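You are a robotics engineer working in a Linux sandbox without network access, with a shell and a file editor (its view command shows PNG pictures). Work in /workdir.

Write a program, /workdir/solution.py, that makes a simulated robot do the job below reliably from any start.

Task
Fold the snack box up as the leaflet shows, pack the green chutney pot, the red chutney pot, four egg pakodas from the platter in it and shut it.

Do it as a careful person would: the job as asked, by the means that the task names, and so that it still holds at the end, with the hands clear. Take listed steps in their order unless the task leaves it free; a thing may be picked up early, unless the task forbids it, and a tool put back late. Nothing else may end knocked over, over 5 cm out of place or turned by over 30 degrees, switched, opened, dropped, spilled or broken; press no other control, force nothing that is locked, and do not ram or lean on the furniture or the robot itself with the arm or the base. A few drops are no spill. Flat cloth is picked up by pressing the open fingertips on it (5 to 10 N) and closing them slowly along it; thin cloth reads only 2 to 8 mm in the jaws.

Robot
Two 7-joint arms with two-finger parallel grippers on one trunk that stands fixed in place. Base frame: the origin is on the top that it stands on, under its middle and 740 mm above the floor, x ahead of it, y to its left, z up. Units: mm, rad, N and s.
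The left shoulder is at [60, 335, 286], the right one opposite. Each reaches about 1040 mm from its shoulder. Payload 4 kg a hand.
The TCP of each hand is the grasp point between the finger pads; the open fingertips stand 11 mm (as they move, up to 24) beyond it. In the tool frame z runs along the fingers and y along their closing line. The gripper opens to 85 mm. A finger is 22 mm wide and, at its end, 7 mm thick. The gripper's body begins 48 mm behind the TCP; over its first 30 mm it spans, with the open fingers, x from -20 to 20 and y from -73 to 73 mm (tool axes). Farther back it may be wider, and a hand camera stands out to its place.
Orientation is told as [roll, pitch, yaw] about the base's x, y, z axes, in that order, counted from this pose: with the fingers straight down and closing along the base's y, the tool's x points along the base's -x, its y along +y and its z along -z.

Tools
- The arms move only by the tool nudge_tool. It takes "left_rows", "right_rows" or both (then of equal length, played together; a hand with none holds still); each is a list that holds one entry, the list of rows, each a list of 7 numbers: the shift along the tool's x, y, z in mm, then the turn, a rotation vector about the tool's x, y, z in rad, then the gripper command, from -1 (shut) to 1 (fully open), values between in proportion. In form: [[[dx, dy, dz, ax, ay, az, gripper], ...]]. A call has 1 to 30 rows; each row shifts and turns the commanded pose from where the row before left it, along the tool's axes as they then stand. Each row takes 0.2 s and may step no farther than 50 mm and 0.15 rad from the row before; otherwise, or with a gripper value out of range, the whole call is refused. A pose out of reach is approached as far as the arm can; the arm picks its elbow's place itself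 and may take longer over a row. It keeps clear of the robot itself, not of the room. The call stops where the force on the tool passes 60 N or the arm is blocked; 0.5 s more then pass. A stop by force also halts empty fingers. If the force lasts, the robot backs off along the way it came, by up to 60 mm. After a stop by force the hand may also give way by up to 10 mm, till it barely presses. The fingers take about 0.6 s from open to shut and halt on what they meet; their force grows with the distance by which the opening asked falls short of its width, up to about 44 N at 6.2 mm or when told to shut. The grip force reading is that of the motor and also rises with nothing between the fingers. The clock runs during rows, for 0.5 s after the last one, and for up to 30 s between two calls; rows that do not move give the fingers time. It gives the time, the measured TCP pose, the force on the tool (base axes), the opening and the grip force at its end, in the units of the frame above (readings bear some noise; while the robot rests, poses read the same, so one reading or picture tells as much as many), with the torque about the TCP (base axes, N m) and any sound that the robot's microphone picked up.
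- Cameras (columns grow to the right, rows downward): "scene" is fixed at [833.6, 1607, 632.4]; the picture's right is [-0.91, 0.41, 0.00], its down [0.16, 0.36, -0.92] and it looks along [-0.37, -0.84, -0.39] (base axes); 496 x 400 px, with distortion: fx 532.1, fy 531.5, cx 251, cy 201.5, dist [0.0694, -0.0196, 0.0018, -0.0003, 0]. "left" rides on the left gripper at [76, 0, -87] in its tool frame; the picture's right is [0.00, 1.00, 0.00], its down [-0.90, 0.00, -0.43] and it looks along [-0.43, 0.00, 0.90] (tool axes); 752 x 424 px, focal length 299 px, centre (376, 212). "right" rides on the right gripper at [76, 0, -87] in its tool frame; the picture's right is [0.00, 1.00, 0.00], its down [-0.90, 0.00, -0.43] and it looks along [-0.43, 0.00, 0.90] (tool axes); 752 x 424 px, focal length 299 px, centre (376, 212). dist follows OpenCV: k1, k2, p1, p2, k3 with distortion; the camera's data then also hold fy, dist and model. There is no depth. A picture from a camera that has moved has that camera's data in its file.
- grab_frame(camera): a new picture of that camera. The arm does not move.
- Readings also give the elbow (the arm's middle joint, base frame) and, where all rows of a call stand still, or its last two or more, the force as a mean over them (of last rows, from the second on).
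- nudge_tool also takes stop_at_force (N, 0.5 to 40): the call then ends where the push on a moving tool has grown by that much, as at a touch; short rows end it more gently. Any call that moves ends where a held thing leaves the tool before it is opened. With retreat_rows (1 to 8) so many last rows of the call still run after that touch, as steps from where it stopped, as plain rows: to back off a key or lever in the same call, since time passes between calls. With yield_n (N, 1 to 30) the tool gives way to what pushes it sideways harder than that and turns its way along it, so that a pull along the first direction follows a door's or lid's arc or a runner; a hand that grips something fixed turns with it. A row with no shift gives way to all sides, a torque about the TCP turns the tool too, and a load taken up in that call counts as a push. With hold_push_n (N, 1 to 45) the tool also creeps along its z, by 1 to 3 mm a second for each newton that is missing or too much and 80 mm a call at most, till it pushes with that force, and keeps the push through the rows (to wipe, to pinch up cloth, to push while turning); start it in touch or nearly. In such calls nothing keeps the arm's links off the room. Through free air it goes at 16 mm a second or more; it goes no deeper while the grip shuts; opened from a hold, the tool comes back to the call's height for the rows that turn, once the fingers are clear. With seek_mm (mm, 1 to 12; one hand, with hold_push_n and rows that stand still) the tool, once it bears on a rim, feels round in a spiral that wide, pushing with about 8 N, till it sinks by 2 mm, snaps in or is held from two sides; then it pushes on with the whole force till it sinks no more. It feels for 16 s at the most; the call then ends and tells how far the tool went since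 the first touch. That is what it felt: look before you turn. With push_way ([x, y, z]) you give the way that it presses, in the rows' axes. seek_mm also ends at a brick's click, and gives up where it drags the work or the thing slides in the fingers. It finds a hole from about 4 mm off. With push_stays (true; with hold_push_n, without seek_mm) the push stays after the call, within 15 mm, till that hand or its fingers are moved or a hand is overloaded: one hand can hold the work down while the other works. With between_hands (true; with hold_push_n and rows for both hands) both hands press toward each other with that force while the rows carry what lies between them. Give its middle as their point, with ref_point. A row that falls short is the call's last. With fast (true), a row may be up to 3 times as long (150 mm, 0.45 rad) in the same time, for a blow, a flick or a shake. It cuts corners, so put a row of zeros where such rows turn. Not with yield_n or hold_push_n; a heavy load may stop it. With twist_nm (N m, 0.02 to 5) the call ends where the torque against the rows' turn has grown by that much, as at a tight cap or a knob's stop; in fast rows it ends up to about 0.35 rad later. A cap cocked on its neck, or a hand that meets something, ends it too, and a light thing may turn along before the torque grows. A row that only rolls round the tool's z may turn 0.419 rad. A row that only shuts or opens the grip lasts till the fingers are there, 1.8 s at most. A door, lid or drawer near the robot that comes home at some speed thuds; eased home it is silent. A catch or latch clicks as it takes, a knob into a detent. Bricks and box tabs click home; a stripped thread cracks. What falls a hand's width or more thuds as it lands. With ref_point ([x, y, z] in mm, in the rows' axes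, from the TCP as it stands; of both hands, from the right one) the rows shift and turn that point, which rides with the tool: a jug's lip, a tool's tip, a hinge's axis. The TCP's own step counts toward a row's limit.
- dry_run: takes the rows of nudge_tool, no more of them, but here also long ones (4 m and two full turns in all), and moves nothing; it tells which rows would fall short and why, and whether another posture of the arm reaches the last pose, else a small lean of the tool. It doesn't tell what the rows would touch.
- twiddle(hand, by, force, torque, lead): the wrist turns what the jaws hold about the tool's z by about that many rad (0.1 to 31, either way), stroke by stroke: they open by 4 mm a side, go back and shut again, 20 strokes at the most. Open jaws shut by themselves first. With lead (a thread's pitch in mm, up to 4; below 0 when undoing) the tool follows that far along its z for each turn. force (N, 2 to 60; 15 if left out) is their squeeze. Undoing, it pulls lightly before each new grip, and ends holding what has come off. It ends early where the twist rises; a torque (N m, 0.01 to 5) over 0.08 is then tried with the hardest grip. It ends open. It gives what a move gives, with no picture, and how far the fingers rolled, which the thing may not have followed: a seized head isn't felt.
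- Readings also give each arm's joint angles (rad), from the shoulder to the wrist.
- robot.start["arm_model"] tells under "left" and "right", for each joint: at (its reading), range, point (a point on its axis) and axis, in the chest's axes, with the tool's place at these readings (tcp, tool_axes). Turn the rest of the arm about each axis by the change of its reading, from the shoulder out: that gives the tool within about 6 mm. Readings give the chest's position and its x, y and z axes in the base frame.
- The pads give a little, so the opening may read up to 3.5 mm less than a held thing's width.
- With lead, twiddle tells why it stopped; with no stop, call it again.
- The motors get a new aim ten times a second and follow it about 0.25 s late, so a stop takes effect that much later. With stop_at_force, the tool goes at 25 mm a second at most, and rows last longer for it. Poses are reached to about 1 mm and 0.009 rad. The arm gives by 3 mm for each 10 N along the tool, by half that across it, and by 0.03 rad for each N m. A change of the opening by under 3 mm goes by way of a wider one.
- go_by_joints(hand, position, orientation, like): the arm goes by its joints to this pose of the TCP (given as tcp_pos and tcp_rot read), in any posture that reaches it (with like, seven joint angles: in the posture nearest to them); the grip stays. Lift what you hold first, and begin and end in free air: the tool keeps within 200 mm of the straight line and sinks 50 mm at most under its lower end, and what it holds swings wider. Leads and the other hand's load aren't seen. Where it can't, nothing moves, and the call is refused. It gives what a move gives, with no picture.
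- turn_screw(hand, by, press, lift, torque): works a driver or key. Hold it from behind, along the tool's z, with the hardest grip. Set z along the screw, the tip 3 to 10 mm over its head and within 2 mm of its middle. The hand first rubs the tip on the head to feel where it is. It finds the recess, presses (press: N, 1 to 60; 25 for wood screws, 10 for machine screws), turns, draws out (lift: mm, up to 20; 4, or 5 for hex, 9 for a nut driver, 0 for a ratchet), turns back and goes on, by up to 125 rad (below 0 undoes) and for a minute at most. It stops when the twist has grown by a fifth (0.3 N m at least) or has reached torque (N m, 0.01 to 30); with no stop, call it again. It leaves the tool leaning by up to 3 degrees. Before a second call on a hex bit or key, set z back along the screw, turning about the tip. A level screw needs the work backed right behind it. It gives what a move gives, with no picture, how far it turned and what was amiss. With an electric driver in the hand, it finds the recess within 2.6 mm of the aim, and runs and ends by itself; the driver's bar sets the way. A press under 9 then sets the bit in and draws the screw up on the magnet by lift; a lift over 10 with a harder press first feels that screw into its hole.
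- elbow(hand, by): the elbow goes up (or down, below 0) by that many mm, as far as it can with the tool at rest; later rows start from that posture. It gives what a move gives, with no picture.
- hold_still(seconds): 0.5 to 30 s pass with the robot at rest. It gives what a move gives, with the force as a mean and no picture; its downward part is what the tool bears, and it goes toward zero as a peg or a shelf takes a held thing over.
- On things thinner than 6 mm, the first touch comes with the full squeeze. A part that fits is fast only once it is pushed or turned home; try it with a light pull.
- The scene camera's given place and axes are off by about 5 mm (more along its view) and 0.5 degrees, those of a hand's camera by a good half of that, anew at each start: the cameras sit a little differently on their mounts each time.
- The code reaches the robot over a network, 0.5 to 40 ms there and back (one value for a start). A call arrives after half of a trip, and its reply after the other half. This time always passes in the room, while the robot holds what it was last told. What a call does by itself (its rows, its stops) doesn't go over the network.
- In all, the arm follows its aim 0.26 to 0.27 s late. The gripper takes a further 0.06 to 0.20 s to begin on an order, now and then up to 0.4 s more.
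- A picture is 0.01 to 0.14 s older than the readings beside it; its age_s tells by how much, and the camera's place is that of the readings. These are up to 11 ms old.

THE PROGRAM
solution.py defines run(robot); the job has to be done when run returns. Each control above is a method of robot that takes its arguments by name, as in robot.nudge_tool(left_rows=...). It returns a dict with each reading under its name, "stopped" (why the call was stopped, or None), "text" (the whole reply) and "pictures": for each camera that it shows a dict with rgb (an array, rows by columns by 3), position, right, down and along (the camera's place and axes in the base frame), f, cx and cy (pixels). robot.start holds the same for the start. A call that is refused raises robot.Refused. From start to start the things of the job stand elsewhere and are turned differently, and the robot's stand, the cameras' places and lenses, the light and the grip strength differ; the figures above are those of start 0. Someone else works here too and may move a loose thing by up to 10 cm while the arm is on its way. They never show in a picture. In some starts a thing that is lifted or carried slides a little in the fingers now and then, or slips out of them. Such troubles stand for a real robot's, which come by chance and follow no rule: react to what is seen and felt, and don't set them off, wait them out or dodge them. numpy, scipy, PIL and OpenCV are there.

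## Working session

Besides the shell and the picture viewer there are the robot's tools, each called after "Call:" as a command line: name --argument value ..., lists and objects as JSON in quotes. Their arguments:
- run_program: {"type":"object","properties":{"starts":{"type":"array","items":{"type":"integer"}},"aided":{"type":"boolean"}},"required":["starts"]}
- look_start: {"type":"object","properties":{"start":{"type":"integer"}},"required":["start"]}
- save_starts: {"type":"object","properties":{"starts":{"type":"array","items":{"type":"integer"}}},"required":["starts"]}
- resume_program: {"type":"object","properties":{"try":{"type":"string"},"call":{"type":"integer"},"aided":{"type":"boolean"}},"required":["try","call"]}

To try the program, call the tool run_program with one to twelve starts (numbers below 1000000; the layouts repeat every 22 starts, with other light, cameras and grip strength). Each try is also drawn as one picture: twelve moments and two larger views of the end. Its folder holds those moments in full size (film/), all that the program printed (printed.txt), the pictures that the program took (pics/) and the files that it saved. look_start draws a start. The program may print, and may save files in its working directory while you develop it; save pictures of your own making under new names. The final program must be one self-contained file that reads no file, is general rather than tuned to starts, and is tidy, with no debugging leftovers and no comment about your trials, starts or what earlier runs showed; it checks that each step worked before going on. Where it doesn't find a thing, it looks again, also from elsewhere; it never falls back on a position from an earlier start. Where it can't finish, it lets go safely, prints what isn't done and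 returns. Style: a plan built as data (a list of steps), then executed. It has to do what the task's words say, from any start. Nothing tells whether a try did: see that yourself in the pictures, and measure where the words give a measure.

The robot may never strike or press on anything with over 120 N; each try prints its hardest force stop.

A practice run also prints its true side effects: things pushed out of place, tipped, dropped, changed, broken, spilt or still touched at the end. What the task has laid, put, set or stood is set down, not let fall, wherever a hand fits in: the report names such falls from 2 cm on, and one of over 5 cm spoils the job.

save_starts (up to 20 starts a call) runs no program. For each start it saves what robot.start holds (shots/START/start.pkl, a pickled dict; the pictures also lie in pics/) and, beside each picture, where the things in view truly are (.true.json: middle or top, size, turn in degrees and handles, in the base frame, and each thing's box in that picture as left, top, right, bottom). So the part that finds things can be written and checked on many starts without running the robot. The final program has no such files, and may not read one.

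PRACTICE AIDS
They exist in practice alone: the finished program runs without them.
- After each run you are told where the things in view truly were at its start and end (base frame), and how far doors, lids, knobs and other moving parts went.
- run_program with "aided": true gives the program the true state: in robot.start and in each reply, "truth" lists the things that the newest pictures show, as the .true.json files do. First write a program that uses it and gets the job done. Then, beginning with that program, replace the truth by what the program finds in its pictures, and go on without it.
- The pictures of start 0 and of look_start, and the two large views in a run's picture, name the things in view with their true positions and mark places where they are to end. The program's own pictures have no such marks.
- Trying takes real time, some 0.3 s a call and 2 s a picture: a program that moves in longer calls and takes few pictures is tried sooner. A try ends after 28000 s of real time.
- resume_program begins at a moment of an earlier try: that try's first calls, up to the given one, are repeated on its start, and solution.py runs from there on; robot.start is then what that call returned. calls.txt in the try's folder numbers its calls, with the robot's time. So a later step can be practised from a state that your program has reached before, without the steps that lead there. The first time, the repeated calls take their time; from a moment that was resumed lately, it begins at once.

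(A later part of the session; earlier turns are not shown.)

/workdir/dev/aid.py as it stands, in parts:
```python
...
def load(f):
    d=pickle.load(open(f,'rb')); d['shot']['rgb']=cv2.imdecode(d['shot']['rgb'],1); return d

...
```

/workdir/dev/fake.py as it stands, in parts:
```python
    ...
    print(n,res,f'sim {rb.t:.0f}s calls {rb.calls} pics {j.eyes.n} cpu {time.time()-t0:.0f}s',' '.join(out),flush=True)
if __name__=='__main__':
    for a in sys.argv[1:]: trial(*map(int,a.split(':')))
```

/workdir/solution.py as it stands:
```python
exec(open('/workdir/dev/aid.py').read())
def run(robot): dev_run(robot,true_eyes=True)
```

```bash
cd /workdir; cat dev/parts/e_sight.py; cat dev/aid.py
```

```text
# ---------------------------------------------------------------- pictures

CAMERA_AT = np.array([76.0, 0, -87])
CAMERA_AXES = np.array([[0, 1, 0], [-0.903, 0, -0.43], [-0.43, 0, 0.903]]).T


class Picture:
    """A picture without distortion or colour cast, and where it was taken from."""

    def __init__(self, camera, shot):
        self.camera = camera
        self.given = pose(shot['position'], Rotation.from_matrix(
            np.column_stack([shot['right'], shot['down'], shot['along']])).as_matrix())
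        self.place = self.given
        self.lens = np.array([[shot['f'], 0, shot['cx']], [0, shot.get('fy', shot['f']), shot['cy']], [0, 0, 1.0]])
        rgb = np.asarray(shot['rgb'], np.float32)
        self.size = np.array(rgb.shape[1::-1])
        if shot.get('dist') is not None:
            maps = cv2.initUndistortRectifyMap(self.lens, np.array(shot['dist'], float), None, self.lens,
                                               tuple(self.size), cv2.CV_32FC1)
            rgb = cv2.remap(rgb, *maps, cv2.INTER_LINEAR)
        self.rgb = rgb

    def project(self, points):
        """Pixels of points in the base frame; those behind the camera land far outside."""
        local = (points - self.place[:3, 3]) @ self.place[:3, :3]
        return local[..., :2] / np.maximum(local[..., 2:], 1.0) * self.lens.diagonal()[:2] + self.lens[:2, 2]


CAMERA_POSE = pose(CAMERA_AT, Rotation.from_matrix(CAMERA_AXES).as_matrix())
HALF_VIEW = np.array([1.2, 0.67])       # tangents of a hand camera's half angles of view, less a margin


def viewpoints(hand, target, distances):
    """Tool poses from which the camera sees a point beside the fingers, and what speaks against each."""
    toward = SHOULDER[hand] - target
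    azimuth, tools, costs = np.degrees(np.arctan2(toward[1], toward[0])), [], []
    for distance, (lean, side), roll in product(distances, [(0, 0), *product((16, 30), range(0, 360, 60))], range(0, 360, 30)):
        sight = leaning(lean, azimuth + side, level(roll))
        axes = sight @ turn(V, 5)
        tools.append(pose(target - distance * sight[:, 2] - axes @ CAMERA_AT, axes))
        costs.append(0.12 * lean + 0.01 * distance)
    return np.array(tools), np.array(costs)


def hidden(eyes, points, centres, radii):
    """Whether spheres [..., m, 3] stand between cameras [..., 3] and points [n, 3]."""
    rays, centres = points - eyes[..., None, :], centres - eyes[..., None, :]
    lengths = np.linalg.norm(rays, axis=-1, keepdims=True)
    along = (rays / lengths) @ np.swapaxes(centres, -1, -2)
    return (((centres ** 2).sum(-1)[..., None, :] - along ** 2 < radii ** 2) & (along > 0) & (along < lengths)).any(-1)


def share_in_view(tools, points, opening):
    cameras = tools @ CAMERA_POSE
    local = carry(np.linalg.inv(cameras), points)
    framed = (abs(local[..., :2]) < HALF_VIEW * local[..., 2:]).all(-1)
    eyes = cameras[:, :3, 3]
    framed &= ~hidden(eyes, points, carry(tools, hand_spheres(opening)[:11]), HAND_RADII[:11] + 3)
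    framed &= ~hidden(eyes, points, STAND[:, :3], STAND[:, 3])
    return framed.mean(-1)
exec(open('/workdir/dev/lib.py').read())
T0=time.time()
def pname(n): return n[10:].replace('side','wall').replace('lid wing','wing').replace('lid front flap','lid flap')
class Spy:
    """logs calls"""
    def __init__(s,robot):
        s.r=robot; s.start=robot.start; s.Refused=robot.Refused; s.job=None; s.n=0; s.truth={}; s.seen=[]; s.tag=''; s.loud=False; s.clock=0
    def absorb(s,r):
        t=r.get('truth') or []; s.seen=t['things'] if isinstance(t,dict) else t
        for x in s.seen: s.truth[x['name']]=x
    def __getattr__(s,k):
        f=getattr(s.r,k)
        def g(**kw):
            r=f(**kw); s.n+=1; j=s.job; s.clock=r.get('clock',s.clock)
            if k=='grab_frame':
                s.absorb(r); p=dict(r['pictures'][kw['camera']]); p['rgb']=cv2.imencode('.png',p['rgb'])[1]
                pickle.dump(dict(shot=p,camera=kw['camera'],truth=s.seen,all=dict(s.truth),tag=s.tag,reading={a:b for a,b in {**j.arms.reading,**r}.items() if a not in('pictures','truth','arm_model')},
                    box=j.box,angles=dict(j.angles),packed=dict(j.packed),room=None if j.room is None else (j.room.leaflet,j.room.platter,j.room.table)),open(f"p{s.n:03d}_{kw['camera']}.pkl",'wb'))
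            else:
                odd=[l[:140] for l in r['text'].split('\n') if l and not l.startswith(('stops so','left_','right_','clock','chest','left joints','right joints','stopped'))]
                o=f"#{s.n} t{r['clock']:.0f} {k[:4]}{len((kw.get('left_rows') or kw.get('right_rows') or [[]])[0])}"
                B=j.box if j is not None and j.box is not None else np.eye(4)
                for h in HANDS:
                    if h+'_rows' in kw or kw.get('hand')==h or k=='hold_still' or (j and h in j.arms.pressing):
                        R=Rotation.from_euler('xyz',r[h+'_tcp_rot']).as_matrix()@DOWN_POSE
                        tp=carry(np.linalg.inv(B),(np.array(r[h+'_tcp_pos'])+R[:,2]*fingertip(r[h+'_opening']))[None])[0]
                        F=B[:3,:3].T@r[h+'_ft_force']
                        o+=f" | {h[0].upper()} {tp[0]:.0f},{tp[1]:.0f},{tp[2]:.0f} F{F[0]:.0f},{F[1]:.0f},{F[2]:.0f} w{r[h+'_opening']:.0f} g{r[h+'_finger_force']:.0f} de{np.linalg.norm(arm_spheres(h,posture_for(h,pose(r[h+'_tcp_pos'],R))[0])[2]-r[h+'_elbow']):.0f}"
                o=' '.join([o,(r['stopped'] or '')[:110],*odd]); log(o)
                pickle.dump({'n':s.n,**{a:b for a,b in r.items() if a not in('pictures','truth')}},open('log.pkl','ab'))
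                if s.loud or r['stopped'] and 'left the tool' not in r['stopped'] and 'stop_at_force' not in kw: print(o)
            return r
        return g
def log(o): open('log.txt','a').write(o+'\n')
def true_angles(things): return {pname(x['name']):x['now'] for x in things if 'now' in x}
def true_box(seen,all_):
    """box pose from hinge pivots"""
    b=next((x for x in seen if x['name']=='snack box'),None)
    if b is None: return None
    M=tpose(b,-90); A=[np.zeros(2)]; Bp=[b['centre'][:2]]; F=panel_frames(true_angles(all_.values()))
    for x in seen:
        n=pname(x['name'])
        if n in('left wall','right wall','front wall','back wall','lid','lid flap','inner wall') and 'pivot' in x:
            A.append(carry(F[n],PANELS[n].hinge[None])[0,:2]); Bp.append(x['pivot'][:2])
    A=np.array(A); Bp=np.array(Bp,float)
    if len(A)>2 and np.abs(carry(M,np.c_[A,0*A[:,0]])[:,:2]-Bp).max()<8:
        a=A-A.mean(0); c=Bp-Bp.mean(0); h=np.degrees(np.arctan2((a[:,0]*c[:,1]-a[:,1]*c[:,0]).sum(),(a*c).sum()))
        M=flat_pose(*(Bp.mean(0)-turn(UP,h)[:2,:2]@A.mean(0)),h)
    return M
def short(n): return {'left wing':'lwg','right wing':'rwg'}.get(n) or ''.join(w[0] for w in n.split())
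KIND={'green chutney pot':'green','red chutney pot':'red','egg pakoda':'pakoda'}
def true_food(seen): return [(KIND[x['name']],np.array([*x['centre'][:2],x['foot_top_z'][0]],float)) for x in seen if x['name'] in KIND]
class TrueEyes:
    def __init__(s,robot,arms): s.spy,s.arms=robot,arms; s.last=None
    def first(s,c): return Picture(c,s.spy.start['pictures'][c])
    def take(s,c):
        p=Picture(c,s.spy.grab_frame(camera=c)['pictures'][c]); p.seen=s.spy.seen; return p
    def survey(s,pics):
        s.spy.absorb(s.spy.start); c=s.spy.truth['snack box']['centre']; L=layouts()
        return world(min(L,key=lambda n:np.linalg.norm(np.subtract(L[n]['snack box']['centre'],c))))
    def place(s,pics):
        return next((b for b in (true_box(p.seen,s.spy.truth) for p in pics) if b is not None),None)
    def calibrate(s,pics,room,box): return s.place(pics[::-1])
    def track_room(s,pic,room,box,angles):
        T={x['name']:tpose(x) for x in pic.seen if x['name'] in('platter','snack box leaflet')}; new=replace(room,leaflet=T.get('snack box leaflet',room.leaflet),platter=T.get('platter',room.platter))
        return new if max(abs(new.leaflet-room.leaflet).max(),abs(new.platter-room.platter).max())>4 else room
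    def find_box(s,pics,room,box,angles,panels):
        b=s.place(pics[::-1]); a=true_angles(s.spy.truth.values())
        a=true_angles([x for p in pics for x in p.seen])
        return None if b is None or any(n not in a for n in panels) else (b,angles|{n:a[n] for n in panels})
    def track_box(s,hands,room,box,angles):
        s.spy.tag='glance'; pics=[s.take(h) for h in hands]; s.spy.tag=''; b=s.place(pics); return s.place([s.take('scene')]) if b is None else b
    def find_food(s,pic,room,box): return room,true_food(pic.seen)
    def track_food(s,hand,kind,foot):
        s.spy.tag='food'; p=s.take(hand); s.spy.tag=''
        return next((f for k,f in true_food(p.seen) if k==kind and np.linalg.norm(f-foot)<20),None)
def keep(j):
    a=j.arms; e=j.eyes
    pickle.dump(dict(box=j.box,angles=j.angles,packed=j.packed,room=(j.room.leaflet,j.room.platter,j.room.table),todo=[[t.title for t in g] for g in j.todo],opening=a.opening,swivel=dict(ELBOW_SWIVEL),truth=j.robot.truth,
        eyes={k:v for k,v in vars(e).items() if k in('mounts','kinds')}),open(f'state_{j.robot.n}.pkl','wb'))
def restore(j,run,call):
    st=pickle.load(open(f'/workdir/runs/{run}/state_{call}.pkl','rb')); by={t.title:t for g in PLAN for t in g}
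    j.box,j.angles,j.packed,j.room=st['box'],st['angles'],st['packed'],Room(*st['room']); j.todo=[[by[t] for t in g] for g in st['todo']]
    j.arms.opening=st['opening']; ELBOW_SWIVEL.update(st['swivel']); j.robot.truth=st['truth']; j.robot.n+=call; vars(j.eyes).update(st['eyes'])
    j.survey=lambda:None; j.calibrate=lambda h:None; su=j.stand_up; j.stand_up=lambda h:j.failures and su(h); j.arms.mind_elbow('left'); j.arms.mind_elbow('right')
def dev_run(robot,true_eyes=False,resume=None,until=None,loud=False,patch={}):
    global Eyes,Job
    spy=Spy(robot); spy.loud=loud
    if true_eyes: Eyes=TrueEyes
    if resume: spy.start=spy.hold_still(seconds=0.5)
    Base=Job
    class DevJob(Base):
        def __init__(j,r):
            Base.__init__(j,r); j.robot=r; spy.job=j; j.told={}; j.line=[]
            if resume: restore(j,*resume)
        def report(j,what):
            a=true_angles(spy.truth.values()); ch=' '.join(f'{short(k)}{v:.0f}'+(f'/{j.angles.get(k,0):.0f}' if abs(v-j.angles.get(k,0))>2.5 else '') for k,v in a.items() if abs(v-j.told.get(k,0))>3.5)
            j.told.update({k:v for k,v in a.items() if abs(v-j.told.get(k,0))>3.5}); b=true_box(spy.seen,spy.truth)
            o=f"@{spy.n} {what}: {ch}"+(f" e{displacement(b,j.box):.1f}" if b is not None and not true_eyes else ''); log(o+f' t{spy.clock:.0f} [{time.time()-T0:.0f}s]'); j.line.append(o); keep(j)
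        def tick_off(j,step):
            Base.tick_off(j,step); j.report(short(getattr(step,'panel','pack')))
            if until and step.title.startswith(until): raise Trouble('dev stop')
        def calibrate(j,h): Base.calibrate(j,h); j.report('cal')
        def move_box(j): Base.move_box(j); j.report('move '+','.join(str(round(x)) for x in flat_place(j.box)))
        def recover(j,step):
            r=Base.recover(j,step); j.report('recover'); return r
    for k,v in patch.items(): setattr(DevJob,k,v)
    Job=DevJob
    try: final_run(spy)
    finally: print(' | '.join(spy.job.line),f'[t{spy.clock:.0f}, {time.time()-T0:.0f}s]')
final_run=run
def load(f):
    d=pickle.load(open(f,'rb')); d['shot']['rgb']=cv2.imdecode(d['shot']['rgb'],1); return d

def peek(j,tag,cam='scene'):
    j.robot.tag='peek'; j.robot.grab_frame(camera=cam); j.robot.tag=''; a=true_angles(j.robot.seen); b=true_box(j.robot.seen,j.robot.truth)
    ch=' '.join(f'{short(k)}{v:.0f}' for k,v in a.items() if abs(v-j.told.get(k,0))>1.5); j.told.update({k:v for k,v in a.items() if abs(v-j.told.get(k,0))>1.5})
    d=flat_place(np.linalg.inv(j.box)@b) if b is not None else [0,0,0]
    o=f'  ~{tag}: {ch}'+(f' d{d[0]:.0f},{d[1]:.0f},{d[2]:.1f}' if np.abs(d).max()>1 else ''); log(o)
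    if j.robot.loud: print(o)
```

```bash
cd /workdir; cat dev/parts/g_job.py; cat dev/lib.py
```

```text
# ---------------------------------------------------------------- the job

CARRY_HEIGHT = 70.0     # how high the food is lifted on its way
FOOD_OPENING = 64.0
ATTEMPTS = 5


def hovering(tool, opening, rise=0.0):
    """The pose at least some way straight above, with the fingertips over the walls."""
    tip = tool[2, 3] + fingertip(opening) * tool[2, 2] - tip_reach(tool[:3, :3], UP, opening)
    return shifted(tool, max(rise, HOVER - tip) * UP)


def displacement(first, second):
    """How far the corners of the box's floor lie apart at two places."""
    corners = PANELS['floor'].outline
    return np.linalg.norm(carry(first, corners) - carry(second, corners), axis=1).max()


def azimuth_of(way):
    return np.degrees(np.arctan2(way[1], way[0]))


class Job:
    def __init__(self, robot):
        self.arms = Arms(robot)
        self.eyes = Eyes(robot, self.arms)
        self.rng = np.random.default_rng(0)
        self.room = self.box = None
        self.angles, self.packed = {}, {}
        self.todo = [list(steps) for steps in PLAN]
        self.failures = 0

    # ---- getting about

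    def travel(self, goals, openings=None, carrying=None):
        arms = self.arms
        arms.settle()
        starts = {hand: arms.tool(hand) for hand in HANDS}
        openings = arms.opening | (openings or {})
        widest = {hand: max(openings[hand], arms.opening[hand]) for hand in HANDS}
        free = [hand for hand in HANDS if hand in goals or starts[hand][2, 3] > HOVER - 12 and hand not in arms.pressing]
        route = Route(self.room, self.box, self.angles, widest, free, carrying).plan(starts, goals, self.rng)
        if carrying:
            arms.follow(route, openings, carrying=True)
        else:
            arms.follow(route, openings, stride=75, swing=0.3, fast=True)
        for hand in route:
            arms.mind_elbow(hand)

    def let_go(self):
        """Lifts a hand that holds the box down."""
        arms = self.arms
        for hand, seat in list(arms.pressing.items()):
            del arms.pressing[hand]
            goal = shifted(hovering(seat, arms.opening[hand], 14), 8 * UP)
            for path in ([shifted(seat, 14 * UP), goal], [goal]):
                arms.settle()
                if arms.tool(hand)[2, 3] < goal[2, 3] - 8:
                    arms.follow({hand: path})

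    def back_off(self):
        """Opens fingers that pinch something and lifts both hands off the work."""
        arms = self.arms
        for hand in (hand for hand in HANDS if hand not in arms.pressing):
            arms.settle()
            if arms.width(hand) > 1.2 and arms.squeeze(hand) > 4:
                arms.play({hand: [arms.aim[hand]] * 4}, {hand: min(max(34, arms.width(hand) + 12), FULL_OPENING)})
            arms.play({hand: [hovering(arms.aim[hand], arms.opening[hand], 15)]})
        self.let_go()

    def make_way(self, worker, tools, target=None):
        """A goal for the idle hand, if it would be in the way of the other one at these poses, or in its view of a
        target."""
        arms, idle = self.arms, other(worker)
        bodies = self.room.freedom(worker, tools, hand_spheres(FULL_OPENING))[1].reshape(-1, 3)
        radii = np.tile(BODY_RADII, len(tools))
        if target is not None:
            bodies = np.vstack([bodies, np.linspace((tools[0] @ CAMERA_POSE)[:3, 3], target, 4)[1:]])
            radii = np.r_[radii, 70, 130, 170]
        azimuths = azimuth_of(self.box[:3, 3] - SHOULDER[idle]) + np.arange(-100, 101, 10)
        spots = np.array([arms.tool(idle)] + [
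            pose(SHOULDER[idle] * [1, 1, 0] + reach * level(azimuth) + height * UP, tool_axes(-UP, level(azimuth + roll)))
            for azimuth, reach, height, roll in product(azimuths, range(220, 630, 80), (180, 260, 340), (-70, 0, 70))])
        free, body = self.room.freedom(idle, spots, hand_spheres(arms.opening[idle]))
        apart = sphere_gap(body, BODY_RADII, bodies, radii)
        apart = np.minimum(apart, card_gap(carry(np.linalg.inv(self.box), body), BODY_RADII, self.angles) + 15)
        if apart[0] > 25 and spots[0, 2, 3] > 110:
            return {}
        passing = sphere_gap(self.underway(idle, spots), BODY_RADII, self.underway(worker, tools[:1]), BODY_RADII).min(0)
        inside = np.minimum(self.room.on_table(spots[:, None, :3, 3]) + 150, -self.room.depth(spots[:, :3, 3]))
        scores = (np.minimum(np.minimum(apart - 25, inside), 15) + 5 * np.minimum(free - 12, 0)
                  + 0.5 * np.minimum(passing, 0) - 2 * self.effort(idle, spots))
        return {idle: spots[1 + scores[1:].argmax()]}

    def underway(self, hand, goals):
        """The spheres of an arm at some moments of its plain way to each of the goals."""
        postures = np.linspace(posture_for(hand, self.arms.tool(hand)[None])[0], posture_for(hand, goals)[0], 6)[1:-1]
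        return self.room.freedom(hand, tool_for(hand, postures), hand_spheres(self.arms.opening[hand]))[1]

    # ---- looking

    def go_and_view(self, points, unlike=(), hands=HANDS, distances=(280, 350)):
        """Takes a hand to where its camera sees some points well, and gives the picture. Views like those of the
        pictures in unlike count for less."""
        arms, options = self.arms, []
        self.let_go()
        for hand in hands:
            tools, costs = viewpoints(hand, points.mean(0), distances)
            free, body = self.room.freedom(hand, tools, hand_spheres(FULL_OPENING))
            free = np.minimum(free, card_gap(carry(np.linalg.inv(self.box), body), BODY_RADII, self.angles) - 10)
            scores = (30 * share_in_view(tools, points, arms.opening[hand]) - costs + 0.3 * np.minimum(free, 12)
                      - travel_time(hand, arms.tool(hand), tools))
            for picture in unlike:
                scores -= 3 * ((tools @ CAMERA_POSE)[:, :3, 0] @ picture.place[:3, 0] + 1) ** 2
            ranks = np.flatnonzero(free > 2)[np.argsort(-scores[free > 2])]
            options += [(scores[rank] - 3 * count, hand, tools[rank]) for count, rank in enumerate(ranks[:24:8])]
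        for _, hand, tool in sorted(options, key=lambda option: -option[0]):
            try:
                self.travel({hand: tool, **self.make_way(hand, tool[None], points.mean(0))})
                return self.eyes.take(hand)
            except NoWay:
                continue
        raise Trouble('no hand can get a view of the work')

    def inspect(self, panels=()):
        """Looks at the box from above, to find its place and the angles of some of its panels."""
        shown = set().union({'floor'}, *(family(name) | {PANELS[name].parent} for name in panels)) if panels else PANELS
        pictures = []
        for attempt in range(ATTEMPTS):
            points = carry(self.box, card_points(self.angles, sorted(shown), 45))
            pictures.append(self.go_and_view(points, pictures, distances=(400, 470) if attempt else (280, 350)))
            scene = self.eyes.take('scene')
            self.room = self.eyes.track_room(scene, self.room, self.box, self.angles)
            found = self.eyes.find_box([*pictures[-2:], scene], self.room, self.box, self.angles, panels)
            if found:
                self.box, self.angles = found
                return
        raise Trouble('the box is not to be seen')

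    def glance(self, hands):
        """Makes sure from where the hands hover that the box has not been moved."""
        place = self.eyes.track_box(hands, self.room, self.box, self.angles)
        if place is None or displacement(place, self.box) > 12:
            raise Trouble('the box is not where it was')
        self.box = place

    # ---- getting ready

    def survey(self):
        """Finds the blank, the leaflet, the platter and the table; the hands look about if that takes more."""
        arms = self.arms
        pictures = [self.eyes.first(camera) for camera in ('scene', *HANDS)]
        for swing in (0, 40, -80, 40):
            if swing:
                arms.follow({hand: [arms.aim[hand] @ pose([0, 0, 0], turn(UP, swing))] for hand in HANDS})
                pictures = [self.eyes.take(camera) for camera in ('scene', *HANDS)] + pictures[1:]
            found = self.eyes.survey(pictures)
            if found:
                self.box, self.room = found
                return
        raise Trouble('the blank, the platter and the leaflet are not all to be seen')

    def stand_up(self, hand):
        """Brings an arm that is not in the posture that the planning assumes into it, over the work."""
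        arms, start = self.arms, self.arms.tool(hand)
        height = LEAFLET[2] + 70
        arms.settle()
        arms.play({hand: [shifted(start, (height - start[2, 3]) * UP - 57 * self.room.leaflet[:3, 1])]})
        azimuth = azimuth_of(self.box[:3, 3] - SHOULDER[hand])
        for rise, reach, short in product((0, 50), (500, 570), (5, 12, 22)):
            way = level(azimuth + np.sign(SHOULDER[hand][1]) * short)
            spot = SHOULDER[hand] * [1, 1, 0] + reach * way + (height + rise) * UP
            with suppress(arms.robot.Refused):
                return arms.take_posture(hand, pose(spot, tool_axes(-UP, way)))
        raise Trouble(f'the {hand} arm finds no way to the work')

    def calibrate(self, hand):
        """Learns how a hand's camera sits on its mount, from views of the blank that differ in their turn."""
        for _ in range(ATTEMPTS):
            pictures = []
            for distances in ((200, 260), (330, 400), (200, 260)):
                points = carry(self.box, card_points(self.angles, step=45))
                pictures.append(self.go_and_view(points, pictures, [hand], distances))
            place = self.eyes.calibrate(pictures, self.room, self.box)
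            if place is not None:
                self.box = place
                return
            self.inspect()
        raise Trouble(f'the {hand} camera does not see the blank well')

    # ---- sliding the box

    def slide(self, hand, grip, places, opening):
        """Leads the box through some places by a pinched wall, or with the fingertips pressing on its floor."""
        arms, pinching = self.arms, opening == PINCH_OPENING
        goals = {hand: hovering(self.box @ grip[0], opening), **self.make_way(hand, places[::3] @ grip[1])}
        self.travel(goals, {hand: opening})
        self.glance([hand])
        arms.follow({hand: self.box @ grip[[0, 1, 1]]})
        if pinching:
            arms.grip(hand, 0)
            if not 1 < arms.width(hand) < 14:
                raise Trouble('the fingers have missed the wall')
        try:
            arms.follow({hand: shifted(places, (1.5 if pinching else -5) * UP) @ grip[1]}, carrying=pinching)
        finally:
            self.box = flat_pose(*flat_place(arms.tool(hand) @ np.linalg.inv(grip[1])))
        arms.follow({hand: self.box @ grip[[1, 1, 1, 1, 0]]}, {hand: [0, 18, 18, 18, 18] if pinching else opening})

    def move_box(self):
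        """Slides the box to where the hands have room for the steps that are due, and for the next ones too."""
        angles, later = self.angles, []
        for before, steps in zip(self.todo, self.todo[1:]):
            for step in before:
                angles = step.after(angles)
            if len(later) < 5 and (isinstance(before[0], Fold) or isinstance(steps[0], Fold)):
                later += [self.stroke_for(step, angles) for step in steps]
        slides = Slides(self.room, self.box, self.angles, 18 if self.packed else 26)
        node = slides.best_for([self.stroke_for(step, self.angles) for step in self.todo[0]], later)
        if node is None:
            raise Trouble('there is no place for the box where the hands have room')
        for leg in slides.legs_to(node):
            self.slide(*leg, slides.grips.openings[0])
            self.inspect()

    def stroke_for(self, step, angles):
        if isinstance(step, Fold):
            return step.maker(step.panel, angles)
        spots = carry(self.room.platter, np.array(list(product((-40, 40), (-80, 80), [25]))))
        tools = np.array([[pose(spot, leaning(lean, azimuth, level(azimuth + 90))) for spot in spots]
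                          for lean, azimuth in product((0, 20), range(0, 360, 30))])
        bare = replace(self.room, platter_height=-99)
        reach = {hand: bare.freedom(hand, tools, hand_spheres(FOOD_OPENING))[0].max(0).min() for hand in HANDS}
        return Stroke(packing_choices(SLOTS), hands=[hand for hand in HANDS if reach[hand] >= min(0, max(reach.values()))])

    def room_for(self, step):
        """Whether the hands have room for a step here, and how well."""
        pick = self.stroke_for(step, self.angles).best(self.room, self.box, self.effort)
        return (pick.room > 0, pick.score) if pick else (False, -np.inf)

    # ---- strokes

    def effort(self, hand, tools):
        """What it costs to get to some poses. After a failure, chance has a say, so that other stances get a try."""
        return 1.5 * travel_time(hand, self.arms.tool(hand), tools) + self.rng.uniform(0, 2 * self.failures, len(tools))

    def hold_down(self, hand, seat, force):
        arms = self.arms
        arms.settle()
        arms.follow({hand: [shifted(seat, rise * UP) for rise in (12, 4, -2)]})
        arms.pressing[hand] = seat
        arms.press(hand, force)
        if arms.force(hand)[2] < 0.6 * force:
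            raise Trouble('the holding hand finds nothing to press on')

    def begin(self, stroke):
        """Takes the hands to a stroke and holds the box down; gives the working hand and both hands' paths."""
        pick = stroke.best(self.room, self.box, self.effort)
        if pick is None or pick.room < -6:
            raise Trouble('the hands have no room there')
        worker, holder = pick.hand, other(pick.hand)
        paths = {worker: stroke.work.paths[pick.work], holder: stroke.hold.paths[pick.hold]}
        openings = {worker: stroke.work.openings[0], holder: stroke.hold.openings[0]}
        self.travel({hand: hovering(self.box @ paths[hand][0], openings[hand]) for hand in HANDS}, openings)
        self.glance([holder, worker])
        if stroke.force:
            self.hold_down(holder, self.box @ paths[holder][0], stroke.force)
        return worker, self.box @ paths[worker], self.box @ paths[holder]

    def perform(self, stroke):
        """Plays a stroke up to its peak, lets the crease set there and plays the rest."""
        (hand, path, _), openings = self.begin(stroke), stroke.work.openings
        self.arms.follow({hand: path[:stroke.peak]}, {hand: openings[:stroke.peak]})
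        if not openings.any():
            self.push_home(hand)
        if stroke.dwell:
            self.arms.wait(stroke.dwell)
        self.arms.follow({hand: path[stroke.peak:]}, {hand: openings[stroke.peak:]})

    def push_home(self, hand):
        """Makes up for the arm's give, till the fingertip stands where it was sent."""
        arms, tip = self.arms, fingertip(0) * UP[None]
        wanted = carry(arms.aim[hand], tip)[0]
        for _ in range(5):
            missing = wanted - carry(arms.tool(hand), tip)[0]
            if np.linalg.norm(missing) < 1.8 or np.linalg.norm(arms.force(hand)) > 26:
                break
            arms.follow({hand: [shifted(arms.aim[hand], min(1.3 * np.linalg.norm(missing), 6) * unit(missing))]})

    def lock(self, stroke):
        """Rolls the inner wall down and presses on its top, while the fingers that pinch it draw it into its slots."""
        arms = self.arms
        fork, path, holds = self.begin(stroke)
        presser = other(fork)
        arms.heard.clear()
        arms.follow({fork: path}, {fork: stroke.work.openings})
        self.let_go()
        self.travel({presser: shifted(holds[-1], 22 * UP)})
        self.hold_down(presser, holds[-1], 36)
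        for opening, depth in ((6, 0), (6, 4), (6, 8), (13, 3), (5, 3), (5, 8), (13, 3), (0, 3), (13, 3)):
            if arms.heard.count('click') < 2:
                arms.follow({fork: [shifted(path[-1], -depth * UP)] * 3}, {fork: opening})
        arms.grip(fork, 34)
        self.let_go()
        arms.follow({fork: [shifted(path[-1], rise * UP) for rise in (20, 66)]})

    def shut(self, stroke):
        """Leads the lid over and presses it home; the other hand holds the box, then tucks the flap in."""
        arms = self.arms
        pusher, path, tucks = self.begin(stroke)
        tucker, touch = other(pusher), stroke.peak - len(TUCKING) + 1
        if stroke.force:
            arms.follow({pusher: path[:stroke.handover]})
            del arms.pressing[tucker]
            arms.settle()
            arms.follow({tucker: [shifted(arms.tool(tucker), 24 * UP)]})
            arms.settle()
        arms.follow({pusher: path[stroke.handover:touch + 1], tucker: tucks[stroke.handover:touch + 1]}, stride=15)
        self.tuck(pusher, path[touch], tucks[touch], tucks[touch + 1])
        arms.follow({pusher: path[touch + 2:stroke.peak - 1], tucker: tucks[touch + 2:stroke.peak - 1]}, stride=10)
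        if arms.force(pusher)[2] > 6.5 and self.failures < 2:
            arms.follow({pusher: path[[touch + 1]]})
            raise Trouble('the flap has not gone in')
        arms.follow({pusher: path[[stroke.peak - 1]]})
        arms.wait(stroke.dwell)
        arms.follow({pusher: path[stroke.peak:]})

    def tuck(self, pusher, bearing, start, end):
        """Pushes the flap's edge in. It sticks to the fingers and so lifts the lid; the hand on the lid gives way,
        but bears on it enough to keep the box from sliding."""
        arms, lid = self.arms, TUCKING[0][0]
        origin, inward = lid_point(89, lid, 118)
        for tool in np.linspace(start, end, 13)[1:]:
            push = -arms.force(pusher) @ self.box[:3, :3] @ inward
            lid -= 0.25 * max(push - 4, 0)
            shift = self.box[:3, :3] @ (lid_point(89, lid, 118)[0] - origin)
            arms.follow({pusher: [shifted(bearing, shift)], other(pusher): [tool]})

    def fold(self, step):
        getattr(self, step.action)(self.stroke_for(step, self.angles))
        self.angles = step.after(self.angles)
        self.inspect(step.watched())
        if not step.done(self.angles):
            raise Trouble(f'the {step.panel} stands at {self.angles[step.panel]:.0f} degrees')

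    # ---- the food

    def find_food(self, kind):
        """Where a piece of a kind stands that is not yet packed, and where the other pieces stand."""
        pictures = []
        for attempt in range(ATTEMPTS):
            points = carry(self.room.platter, np.array(list(product((-1, 0, 1), (-1, 0, 1), [1]))) * PLATTER)
            if attempt:
                points = np.linspace(points, carry(self.box, SLOTS[[0, 1, 2, 3, 4, 5, 0, 1, 2]]), 4)[attempt]
            pictures.append(self.go_and_view(points, pictures, distances=(420, 490) if attempt else (280, 350)))
            self.room, pieces = self.eyes.find_food(pictures[-1], self.room, self.box)
            stowed = carry(self.box, SLOTS[list(self.packed)])
            for index, (what, foot) in enumerate(pieces):
                if what == kind and (np.linalg.norm(stowed - foot, axis=1) > 20).all():
                    return foot, np.array([spot for _, spot in pieces[:index] + pieces[index + 1:]]).reshape(-1, 3)
        raise Trouble(f'no {kind} piece is to be seen')

    def food_grips(self, foot, neighbours, slot):
        """The hand, and its poses for taking a piece of food and for setting it down at a slot in the box."""
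        ways, options = packing_choices(SLOTS[[slot]]), []
        bare = replace(self.room, platter_height=-99)
        stands = np.array([pose(foot, turn(UP, azimuth)) @ pose(-SLOTS[slot]) for azimuth in range(0, 360, 10)])
        puts, takes = self.box @ ways.keys, stands @ ways.keys
        for hand in HANDS:
            free, body = bare.freedom(hand, takes, hand_spheres(FOOD_OPENING))
            free = np.minimum(free, card_gap(carry(np.linalg.inv(self.box), body), BODY_RADII, self.angles) + 8)
            if len(neighbours):
                free = np.minimum(free, sphere_gap(body[..., :10, :], HAND_RADII[:10], neighbours + 13 * UP, 14))
            free = np.minimum(np.minimum(free, bare.freedom(hand, puts, ways.spheres)[0]), 15)
            scores = (free + 3 * np.minimum(free, 0) - ways.costs[:, None] - travel_time(hand, puts, takes)
                      - travel_time(hand, self.arms.tool(hand), takes))
            way, stand = np.unravel_index(scores.argmax(), scores.shape)
            options.append((scores.max(), free[way, stand], hand, takes[way, stand], puts[way, 0]))
        _, free, hand, take, put = max(options, key=lambda option: option[0])
        if free < -8:
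            raise Trouble('the food is out of reach')
        return hand, take, put

    def pack(self, step):
        arms = self.arms
        foot, neighbours = self.find_food(step.kind)
        hand, take, put = self.food_grips(foot, neighbours, step.slot)
        self.travel({hand: shifted(take, CARRY_HEIGHT * UP), **self.make_way(hand, np.array([take, put]))},
                    {hand: FOOD_OPENING})
        seen = self.eyes.track_food(hand, step.kind, foot)
        if seen is None:
            raise Trouble('the food is not where it was')
        take = shifted(take, seen - foot)
        arms.follow({hand: [shifted(take, rise * UP) for rise in (45, 20, 0, 0)]})
        arms.grasp(hand)
        try:
            arms.follow({hand: [shifted(take, rise * UP) for rise in (8, 30, CARRY_HEIGHT)]}, carrying=True)
            self.travel({hand: shifted(put, CARRY_HEIGHT * UP)}, carrying=hand)
            put = np.linalg.inv(self.box) @ put
            self.glance([hand])
            arms.set_down(hand, self.box @ put)
        except Trouble:
            self.put_back(hand, take)
            raise
        if self.eyes.track_food(hand, step.kind, carry(self.box, SLOTS)[step.slot]) is None:
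            raise Trouble('the food does not lie at its place in the box')
        self.packed[step.slot] = step.kind

    def put_back(self, hand, take):
        """Sets a piece that is still in the fingers down where it was taken, or else right below."""
        arms = self.arms
        if arms.holds_food(hand):
            try:
                self.travel({hand: shifted(take, CARRY_HEIGHT * UP)}, carrying=hand)
            except Trouble:
                take = shifted(arms.tool(hand), (FOOD_HEIGHT / 2 - arms.tool(hand)[2, 3]) * UP)
            arms.set_down(hand, take, arms.tool(hand)[2, 3] - take[2, 3])

    # ---- the whole of it

    def next_step(self):
        """The due step that is easiest here. The box is moved first if a step does not fit, and as early as can be,
        since it gets about less easily with each panel that stands up."""
        steps = self.todo[0]
        fits = [self.room_for(step) for step in steps]
        if not (all if steps in PLAN else any)(fit for fit, _ in fits):
            self.move_box()
            fits = [self.room_for(step) for step in steps]
        return steps[fits.index(max(fits))]

    def tick_off(self, step):
        self.failures = 0
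        self.todo[0].remove(step)
        if not self.todo[0]:
            self.todo.pop(0)

    def recover(self, step):
        """Gets clear after a failure and takes stock; tells whether the step has worked after all."""
        self.back_off()
        for hand in HANDS:
            self.arms.mind_elbow(hand)
            if self.arms.astray(hand):
                self.stand_up(hand)
        self.inspect(step.watched() if isinstance(step, Fold) else [])
        return isinstance(step, Fold) and step.done(self.angles)

    def work(self):
        self.survey()
        for hand in HANDS:
            if ELBOW_SWIVEL[hand] or self.arms.astray(hand):
                self.stand_up(hand)
        for hand in HANDS:
            self.calibrate(hand)
        step = None
        while self.todo:
            try:
                if not (self.failures and self.recover(step)):
                    step = None
                    step = self.next_step()
                    (self.fold if isinstance(step, Fold) else self.pack)(step)
                self.tick_off(step)
            except Trouble as trouble:
                print(f'{step.title if step else "move the box"}: {trouble}')
                self.failures += 1
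                if self.failures > ATTEMPTS:
                    raise Trouble('too many attempts have failed') from trouble


def run(robot):
    job = Job(robot)
    try:
        job.work()
        print('The box is folded, packed and shut.')
    except (Trouble, robot.Refused) as trouble:
        with suppress(Trouble, robot.Refused):
            job.back_off()
        print(f'Stopped, since {trouble}. Not done:', '; '.join(step.title for steps in job.todo for step in steps))
import glob,pickle,json,time,sys,os
_src=''.join(open(f).read() for f in sorted(glob.glob('/workdir/dev/parts/*.py')))
open('/tmp/built_%d.py'%os.getuid(),'w').write(_src)
exec(compile(_src,'/tmp/built_%d.py'%os.getuid(),'exec'))
np.set_printoptions(precision=1,suppress=True,linewidth=200)
def truths(n):
    T={}
    for f in glob.glob(f'/workdir/shots/{n}/pics/*.true.json'):
        for x in json.load(open(f))['things']: T[x['name']]=x
    return T
def tpose(x,dy=0): return flat_pose(*x['centre'][:2],x['yaw']+dy)
def layouts():
    out={}
    for f in glob.glob('/workdir/shots/*/pics/*.true.json'):
        for x in json.load(open(f))['things']: out.setdefault(int(f.split('/')[3])%22,{})[x['name']]=x
    out[1].setdefault('snack box leaflet',{'centre':[-190,200,0],'yaw':93}); out[13].setdefault('snack box leaflet',{'centre':[460,130,0],'yaw':-130})
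    return out
def true_table(n):
    r=np.sqrt(.5); n%=22
    if n==1: return np.array([[1,0,-310],[-1,0,-470],[0,-1,-452],[0,1,-900.]])
    if n==4: return np.array([[1,0,-700],[-1,0,-62],[0,1,-428],[0,-1,-900.]])
    if n==9: return np.array([[1,0,-650],[-1,0,-122],[0,1,-376],[0,-1,-900.]])
    return np.array([[-r,r,-275],[r,-r,-480],[r,r,-940],[-r,-r,-200.]])
def world(n):
    T=layouts()[n%22]; box=tpose(T['snack box'],-90); l=tpose(T['snack box leaflet']); p=tpose(T['platter'])
    return box,Room(l,p,true_table(n))
```

```bash
cd /workdir; cat dev/parts/f_steps.py; cat dev/sheet.py; ls runs/062_start13 | head -100 | tr '\n' ' '; ls runs/062_start4/*.pkl | wc -l;  ls runs/062_start3/p*.pkl | wc -l
```

```text
# ---------------------------------------------------------------- the steps

FRONT_EARS = {'left front ear', 'right front ear'}
SLOTS = np.array([(u, v, CARD) for u in (-53, -3, 46) for v in (-34, 34)])     # where the food is set


def underlay(*names):
    """Points that must lie on the table for work on these panels."""
    outlines = [PANELS[name].outline for name in names]
    return np.vstack([outline.mean(0) + 0.7 * (outline - outline.mean(0)) for outline in outlines])


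def swept(name, states):
    return np.vstack([card_points(angles, family(name)) for angles in states])


def flap_stroke(name, corners, states, held, force, places, **more):
    work = flap_choices(name, corners, places).clear_of(states, family(name) | FRONT_EARS)
    return Stroke(work, holding_choices(held).clear_of(states), force, np.cross(PANELS[name].out, UP),
                  sweep=swept(name, states[:1]), support=underlay(held, name), **more)


def fold_stroke(name, angles, until, dwell):
    held = 'lid' if PANELS[name].parent == 'lid' else 'floor'
    places = (-20, 0, 20) if held == 'lid' else (-50, -25, 0, 25, 50)
    states = [angles, {**angles, name: 90}, {**angles, name: min(until, 150)}]
    start = angles.get(name, 0)
    corners = folding_corners(PANELS[name].width, start, min(until + (6 if start > 30 else 0), 165))
    return flap_stroke(name, corners, states, held, 38, places, peak=-5, dwell=dwell)


def ear_stroke(name, angles):
    states = [{**angles, name: angle} for angle in (angles.get(name, 0), 20, 90)]
    work = ear_choices(name, angles, 142, 84 if 'front' in name else 90).clear_of(states, {name, PANELS[name].parent})
    return Stroke(work, holding_choices().clear_of(states), 20, peak=-6, dwell=8, sweep=swept(name, states))


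def front_stroke(name, angles):
    states = [angles, {**angles, name: 90}]
    return flap_stroke(name, front_corners(), states, 'floor', 35, (-40, -20, 0, 20, 40), peak=-6, dwell=8)


def lock_stroke(name, angles):
    front = family(name) | FRONT_EARS
    return Stroke(roll_choices().clear_of([angles], front), locking_choices().clear_of([angles], front), 25)


def raise_stroke(name, angles):
    states = [{**angles, name: wall, 'lid': lid} for wall, lid in ((0, 0), (45, -5), (90, -10))]
    return Stroke(raising_choices(), holding_choices().clear_of(states), 25, peak=-7, dwell=8,
                  sweep=swept(name, states))


def shut_stroke(name, angles):
    """A lid that an earlier attempt has left half shut needs no leading up, and the box no holding."""
    leading = angles[name] < 35
    moments = LEAVING if leading else [(angles[name] - 14, 175, 90)]
    lower = np.clip(0.18 * (50 - angles['lid flap']), -2, 5)    # brings the flap's edge to the same height
    moments = moments + [(lid + lower, u, z) for lid, u, z in TUCKING[:2]] + TUCKING[2:]
    work = shutting_choices(moments, leading)
    states = [{**angles, 'back wall': wall, name: 0} for wall in (20, 50)] if leading else [angles]
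    return Stroke(work, tucking_choices(moments, len(work.openings)), 20 * leading, dwell=8,
                  peak=-len(LIFT_OFF), handover=-len(moments) - len(LIFT_OFF), sweep=swept(name, states))


@dataclass
class Fold:
    """A step of the folding. It has worked if its panel then stands at the angle low or more."""
    title: str
    panel: str
    maker: object           # (panel, angles) -> Stroke
    action: str             # the method of Job that plays the stroke
    low: float
    usual: float
    others: dict = field(default_factory=dict)      # the angles at which it usually leaves other panels
    also: tuple = ()        # other panels whose angles are looked at after it

    def after(self, angles):
        return {**angles, **self.others, self.panel: self.usual}

    def watched(self):
        return [self.panel, *self.also]

    def done(self, angles):
        return angles.get(self.panel, 0) >= self.low


@dataclass
class Pack:
    """A piece of food to be set in the box."""
    title: str
    kind: str
    slot: int

    def after(self, angles):
        return angles


def side_wall(side):
    ears = {f'{side} {end} ear': -44 for end in ('front', 'back')}
    return Fold(f'raise the {side} wall', f'{side} wall', partial(fold_stroke, until=163, dwell=8), 'perform',
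                84, 96, ears)


def ear(side, end):
    return Fold(f'turn the {side} {end} ear in', f'{side} {end} ear', ear_stroke, 'perform', 50, 80,
                {f'{side} wall': 89})


def wing(side):
    return Fold(f'crease the {side} wing', f'{side} wing', partial(fold_stroke, until=150, dwell=8), 'perform',
                84, 88)


# The steps of one entry may be done in any order.
PLAN = [
    [side_wall('left'), side_wall('right')],
    [ear('left', 'front'), ear('right', 'front')],
    [Fold('crease the inner wall', 'inner wall', partial(fold_stroke, until=160, dwell=0), 'perform', 66, 81)],
    [Fold('raise the front wall', 'front wall', front_stroke, 'perform', 40, 54)],
    [Fold('roll the inner wall down till its tabs click', 'front wall', lock_stroke, 'lock', 82, 90,
          {'wall top': 85, 'inner wall': 95, 'left front ear': 90, 'right front ear': 90, 'left wall': 89,
           'right wall': 89})],
    [ear('left', 'back'), ear('right', 'back')],
    [wing('left'), wing('right'),
     Fold("crease the lid's flap", 'lid flap', partial(fold_stroke, until=100, dwell=4), 'perform', 42, 54)],
    [Fold('raise the back wall', 'back wall', raise_stroke, 'perform', 18, 33, {'lid': -3})],
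    [Pack('pack the green chutney pot', 'green', 0)],
    [Pack('pack the red chutney pot', 'red', 1)],
    *([Pack(f'pack egg pakoda {count} of 4', 'pakoda', 1 + count)] for count in (1, 2, 3, 4)),
    [Fold('shut the lid with its flaps inside', 'lid', shut_stroke, 'shut', 86, 91,
          {'back wall': 90, 'lid flap': 90, 'left back ear': 90, 'right back ear': 90}, ('lid flap',))],
]
import sys,glob,cv2,numpy as np,os
d=sorted(glob.glob('/workdir/runs/*'),key=os.path.getmtime)[-1] if len(sys.argv)<2 or sys.argv[1]=='-' else glob.glob('/workdir/runs/'+sys.argv[1]+'*')[0]
pat=sys.argv[2] if len(sys.argv)>2 else ''
cols=int(sys.argv[3]) if len(sys.argv)>3 else 3
fs=sorted(glob.glob(d+'/p[0-9]*'+pat+'*.png'))
if len(sys.argv)>4: a,b=map(int,sys.argv[4].split(':')); fs=fs[a:b]
W,H=560,316
ims=[]
for f in fs:
    a=cv2.imread(f)
    if a.shape[1]==496:
        a=a[60:340]
    a=cv2.resize(a,(W,H),interpolation=cv2.INTER_AREA); a=(255*(a/255.)**1.0).astype(np.uint8)
    cv2.putText(a,os.path.basename(f)[:-4],(3,14),0,0.5,(0,0,255),1); ims.append(a)
while len(ims)%cols: ims.append(ims[0]*0)
cv2.imwrite('/workdir/dev/sheet.png',np.vstack([np.hstack(ims[i:i+cols]) for i in range(0,len(ims),cols)]))
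print(d,len(fs))
calls.txt film film.png log.pkl log.txt p004_left.pkl p006_left.pkl p008_left.pkl p010_right.pkl p012_right.pkl p014_right.pkl p016_right.pkl p021_left.pkl p022_scene.pkl p024_left.pkl p025_right.pkl p034_left.pkl p035_scene.pkl p037_right.pkl p038_left.pkl p049_left.pkl p050_scene.pkl p052_left.pkl p053_right.pkl p065_left.pkl p066_scene.pkl p068_right.pkl p069_left.pkl p079_left.pkl p080_scene.pkl p082_right.pkl p083_left.pkl p094_left.pkl p095_scene.pkl p097_right.pkl p098_left.pkl p106_left.pkl p107_scene.pkl p109_right.pkl p110_left.pkl p120_left.pkl p121_scene.pkl p125_left.pkl p126_scene.pkl p128_right.pkl p129_left.pkl p145_left.pkl p146_scene.pkl p148_left.pkl p155_right.pkl p156_scene.pkl p158_right.pkl p159_left.pkl p169_right.pkl p170_scene.pkl p172_left.pkl p178_right.pkl p179_scene.pkl p181_left.pkl p187_right.pkl p188_scene.pkl p190_left.pkl p196_right.pkl p197_scene.pkl p199_left.pkl p205_right.pkl p206_scene.pkl p208_left.pkl pics printed.txt solution.py state_107.pkl state_126.pkl state_14.pkl state_146.pkl state_156.pkl state_170.pkl state_179.pkl state_188.pkl state_197.pkl state_206.pkl state_22.pkl state_35.pkl state_50.pkl state_66.pkl state_8.pkl state_80.pkl state_95.pkl 85
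160
```

```bash
cd /workdir; cat > dev/psheet.py <<'E'
import sys
exec(open('/workdir/dev/aid.py').read())
def sheet(ims,cols,out='/workdir/dev/sheet.png',W=500,H=282):
    o=[]
    for t,a in ims:
        a=np.clip(a,0,255).astype(np.uint8)
        if a.ndim==2: a=np.dstack([a]*3)
        if a.shape[1]==496: a=a[60:340]
        a=cv2.resize(a[...,::-1],(W,H),interpolation=cv2.INTER_AREA).copy(); cv2.putText(a,t,(3,14),0,0.45,(0,0,255),1); o.append(a)
    while len(o)%cols: o.append(o[0]*0)
    cv2.imwrite(out,np.vstack([np.hstack(o[i:i+cols]) for i in range(0,len(o),cols)]))
if __name__=='__main__':
    ims=[]
    for n in sys.argv[2:]:
        f=glob.glob(f'/workdir/runs/{sys.argv[1]}/p{int(n):03d}_*.pkl')[0]; d=load(f); ims.append((os.path.basename(f)[:-4]+' '+d['tag'],d['shot']['rgb']))
    sheet(ims,3)
E
python dev/psheet.py 062_start13 4 6 8 16 21 22 24 25 49 65 79 94 106 120 145; cat runs/062_start3/printed.txt | cut -c1-1500; for f in runs/062_start3/p*.pkl; do basename $f .pkl; done | tr '\n' ' '
```

```text
raise the left wall: the left wall stands at 9 degrees
raise the front wall: the front wall stands at 0 degrees
roll the inner wall down till its tabs click: the front wall stands at 55 degrees
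roll the inner wall down till its tabs click: the front wall stands at 55 degrees
turn the right back ear in: the right back ear stands at -44 degrees
turn the left back ear in: the left back ear stands at -44 degrees
#348 t659 nudg1 | L -323,1,45 F-2,-1,1 w0 g32 de27 | R -204,2,6 F1,-1,5 w50 g1 de84 stopped in row 1 (left hand): the force on the tool passed its limit at 60 N (the readings are from after the  stops so far: 1, the hardest at 60 N
crease the lid's flap: the arm stopped: stopped in row 1 (left hand): the force on the tool passed its limit at 60 N (the readings are from after the stop); the commanded pose is now the measured one
shut the lid with its flaps inside: the lid stands at 69 degrees
shut the lid with its flaps inside: the lid stands at 70 degrees
shut the lid with its flaps inside: the lid stands at 66 degrees
shut the lid with its flaps inside: the lid stands at 67 degrees
shut the lid with its flaps inside: the lid stands at 68 degrees
Stopped, since too many attempts have failed. Not done: shut the lid with its flaps inside
@8 cal:  | @14 cal:  | @22 move 285,368,54:  | @41 recover: lw9 | @49 move 264,374,51:  | @64 lw: lfe-44 lw95 lbe-44 | @73 move 363,331,26: lw90/95 | @90 rw: rfe-44 rbe-44 rw95 | @104 rfe: rfe80 rw89 | @118 lfe: lfe80 | @134 iw: iw81 | @155 recover: wt7/0 | @169 fw: fw54 rfe88/80 lw84/89 rw83/89 | @202 recover: lfe88 wt40/85 lw89 rw89 | @227 recover: iw89/95 wt90/85 | @255 fw: fw90 | @264 move 446,372,-14:  | @283 recover: rbe80 | @283 rbe:  | @302 recover: lbe80 | @302 lbe:  | @311 move 507,348,-15:  | @325 lwg: lwg85 | @341 rwg: rwg90 | @353 recover:  | @368 lf: lf46 | @382 bw: wt80/85 bw28 lf56/46 | @396 p: iw99/95 | @410 p:  | @424 p:  | @439 p:  | @453 p:  | @468 p:  | @477 move 296,453,-56: lf50/46 | @496 recover: l68 lf-5/90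 | @515 recover:  | @534 recover:  | @553 recover:  [t1030, 2380s]
p004_left p006_left p008_left p010_right p012_right p014_right p016_left p021_right p022_scene p024_left p025_right p035_left p036_scene p040_left p041_scene p043_right p048_left p049_scene p051_left p052_right p063_left p064_scene p066_right p072_right p073_scene p075_right p076_left p089_left p090_scene p092_right p093_left p103_left p104_scene p106_right p107_left p117_right p118_scene p120_right p121_left p133_left p134_scene p136_right p137_left p149_left p150_scene p154_left p155_scene p157_right p158_left p168_left p169_scene p171_right p172_left p196_left p197_scene p201_left p202_scene p204_right p205_left p221_left p222_scene p226_left p227_scene p229_right p230_left p254_right p255_scene p257_right p263_left p264_scene p266_right p267_left p277_left p278_scene p282_left p283_scene p285_right p286_left p296_left p297_scene p301_left p302_scene p304_left p310_left p311_scene p313_left p314_right p324_right p325_scene p327_right p328_left p340_left p341_scene p343_right p344_left p352_right p353_scene p355_right p356_left p367_right p368_scene p370_right p371_left p381_right p382_scene p384_left p386_left p392_left p396_left p398_left p400_left p406_left p410_left p412_left p414_left p420_left p424_left p426_left p428_left p435_left p439_left p441_left p443_left p449_left p453_left p455_left p457_left p464_left p468_left p470_left p476_right p477_scene p479_right p480_left p490_left p491_scene p495_left p496_scene p498_right p499_left p509_left p510_scene p514_left p515_scene p517_right p518_left p528_left p529_scene p533_left p534_scene p536_right p537_left p547_left p548_scene p552_left p553_scene p555_right p556_left p566_left p567_scene 
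```

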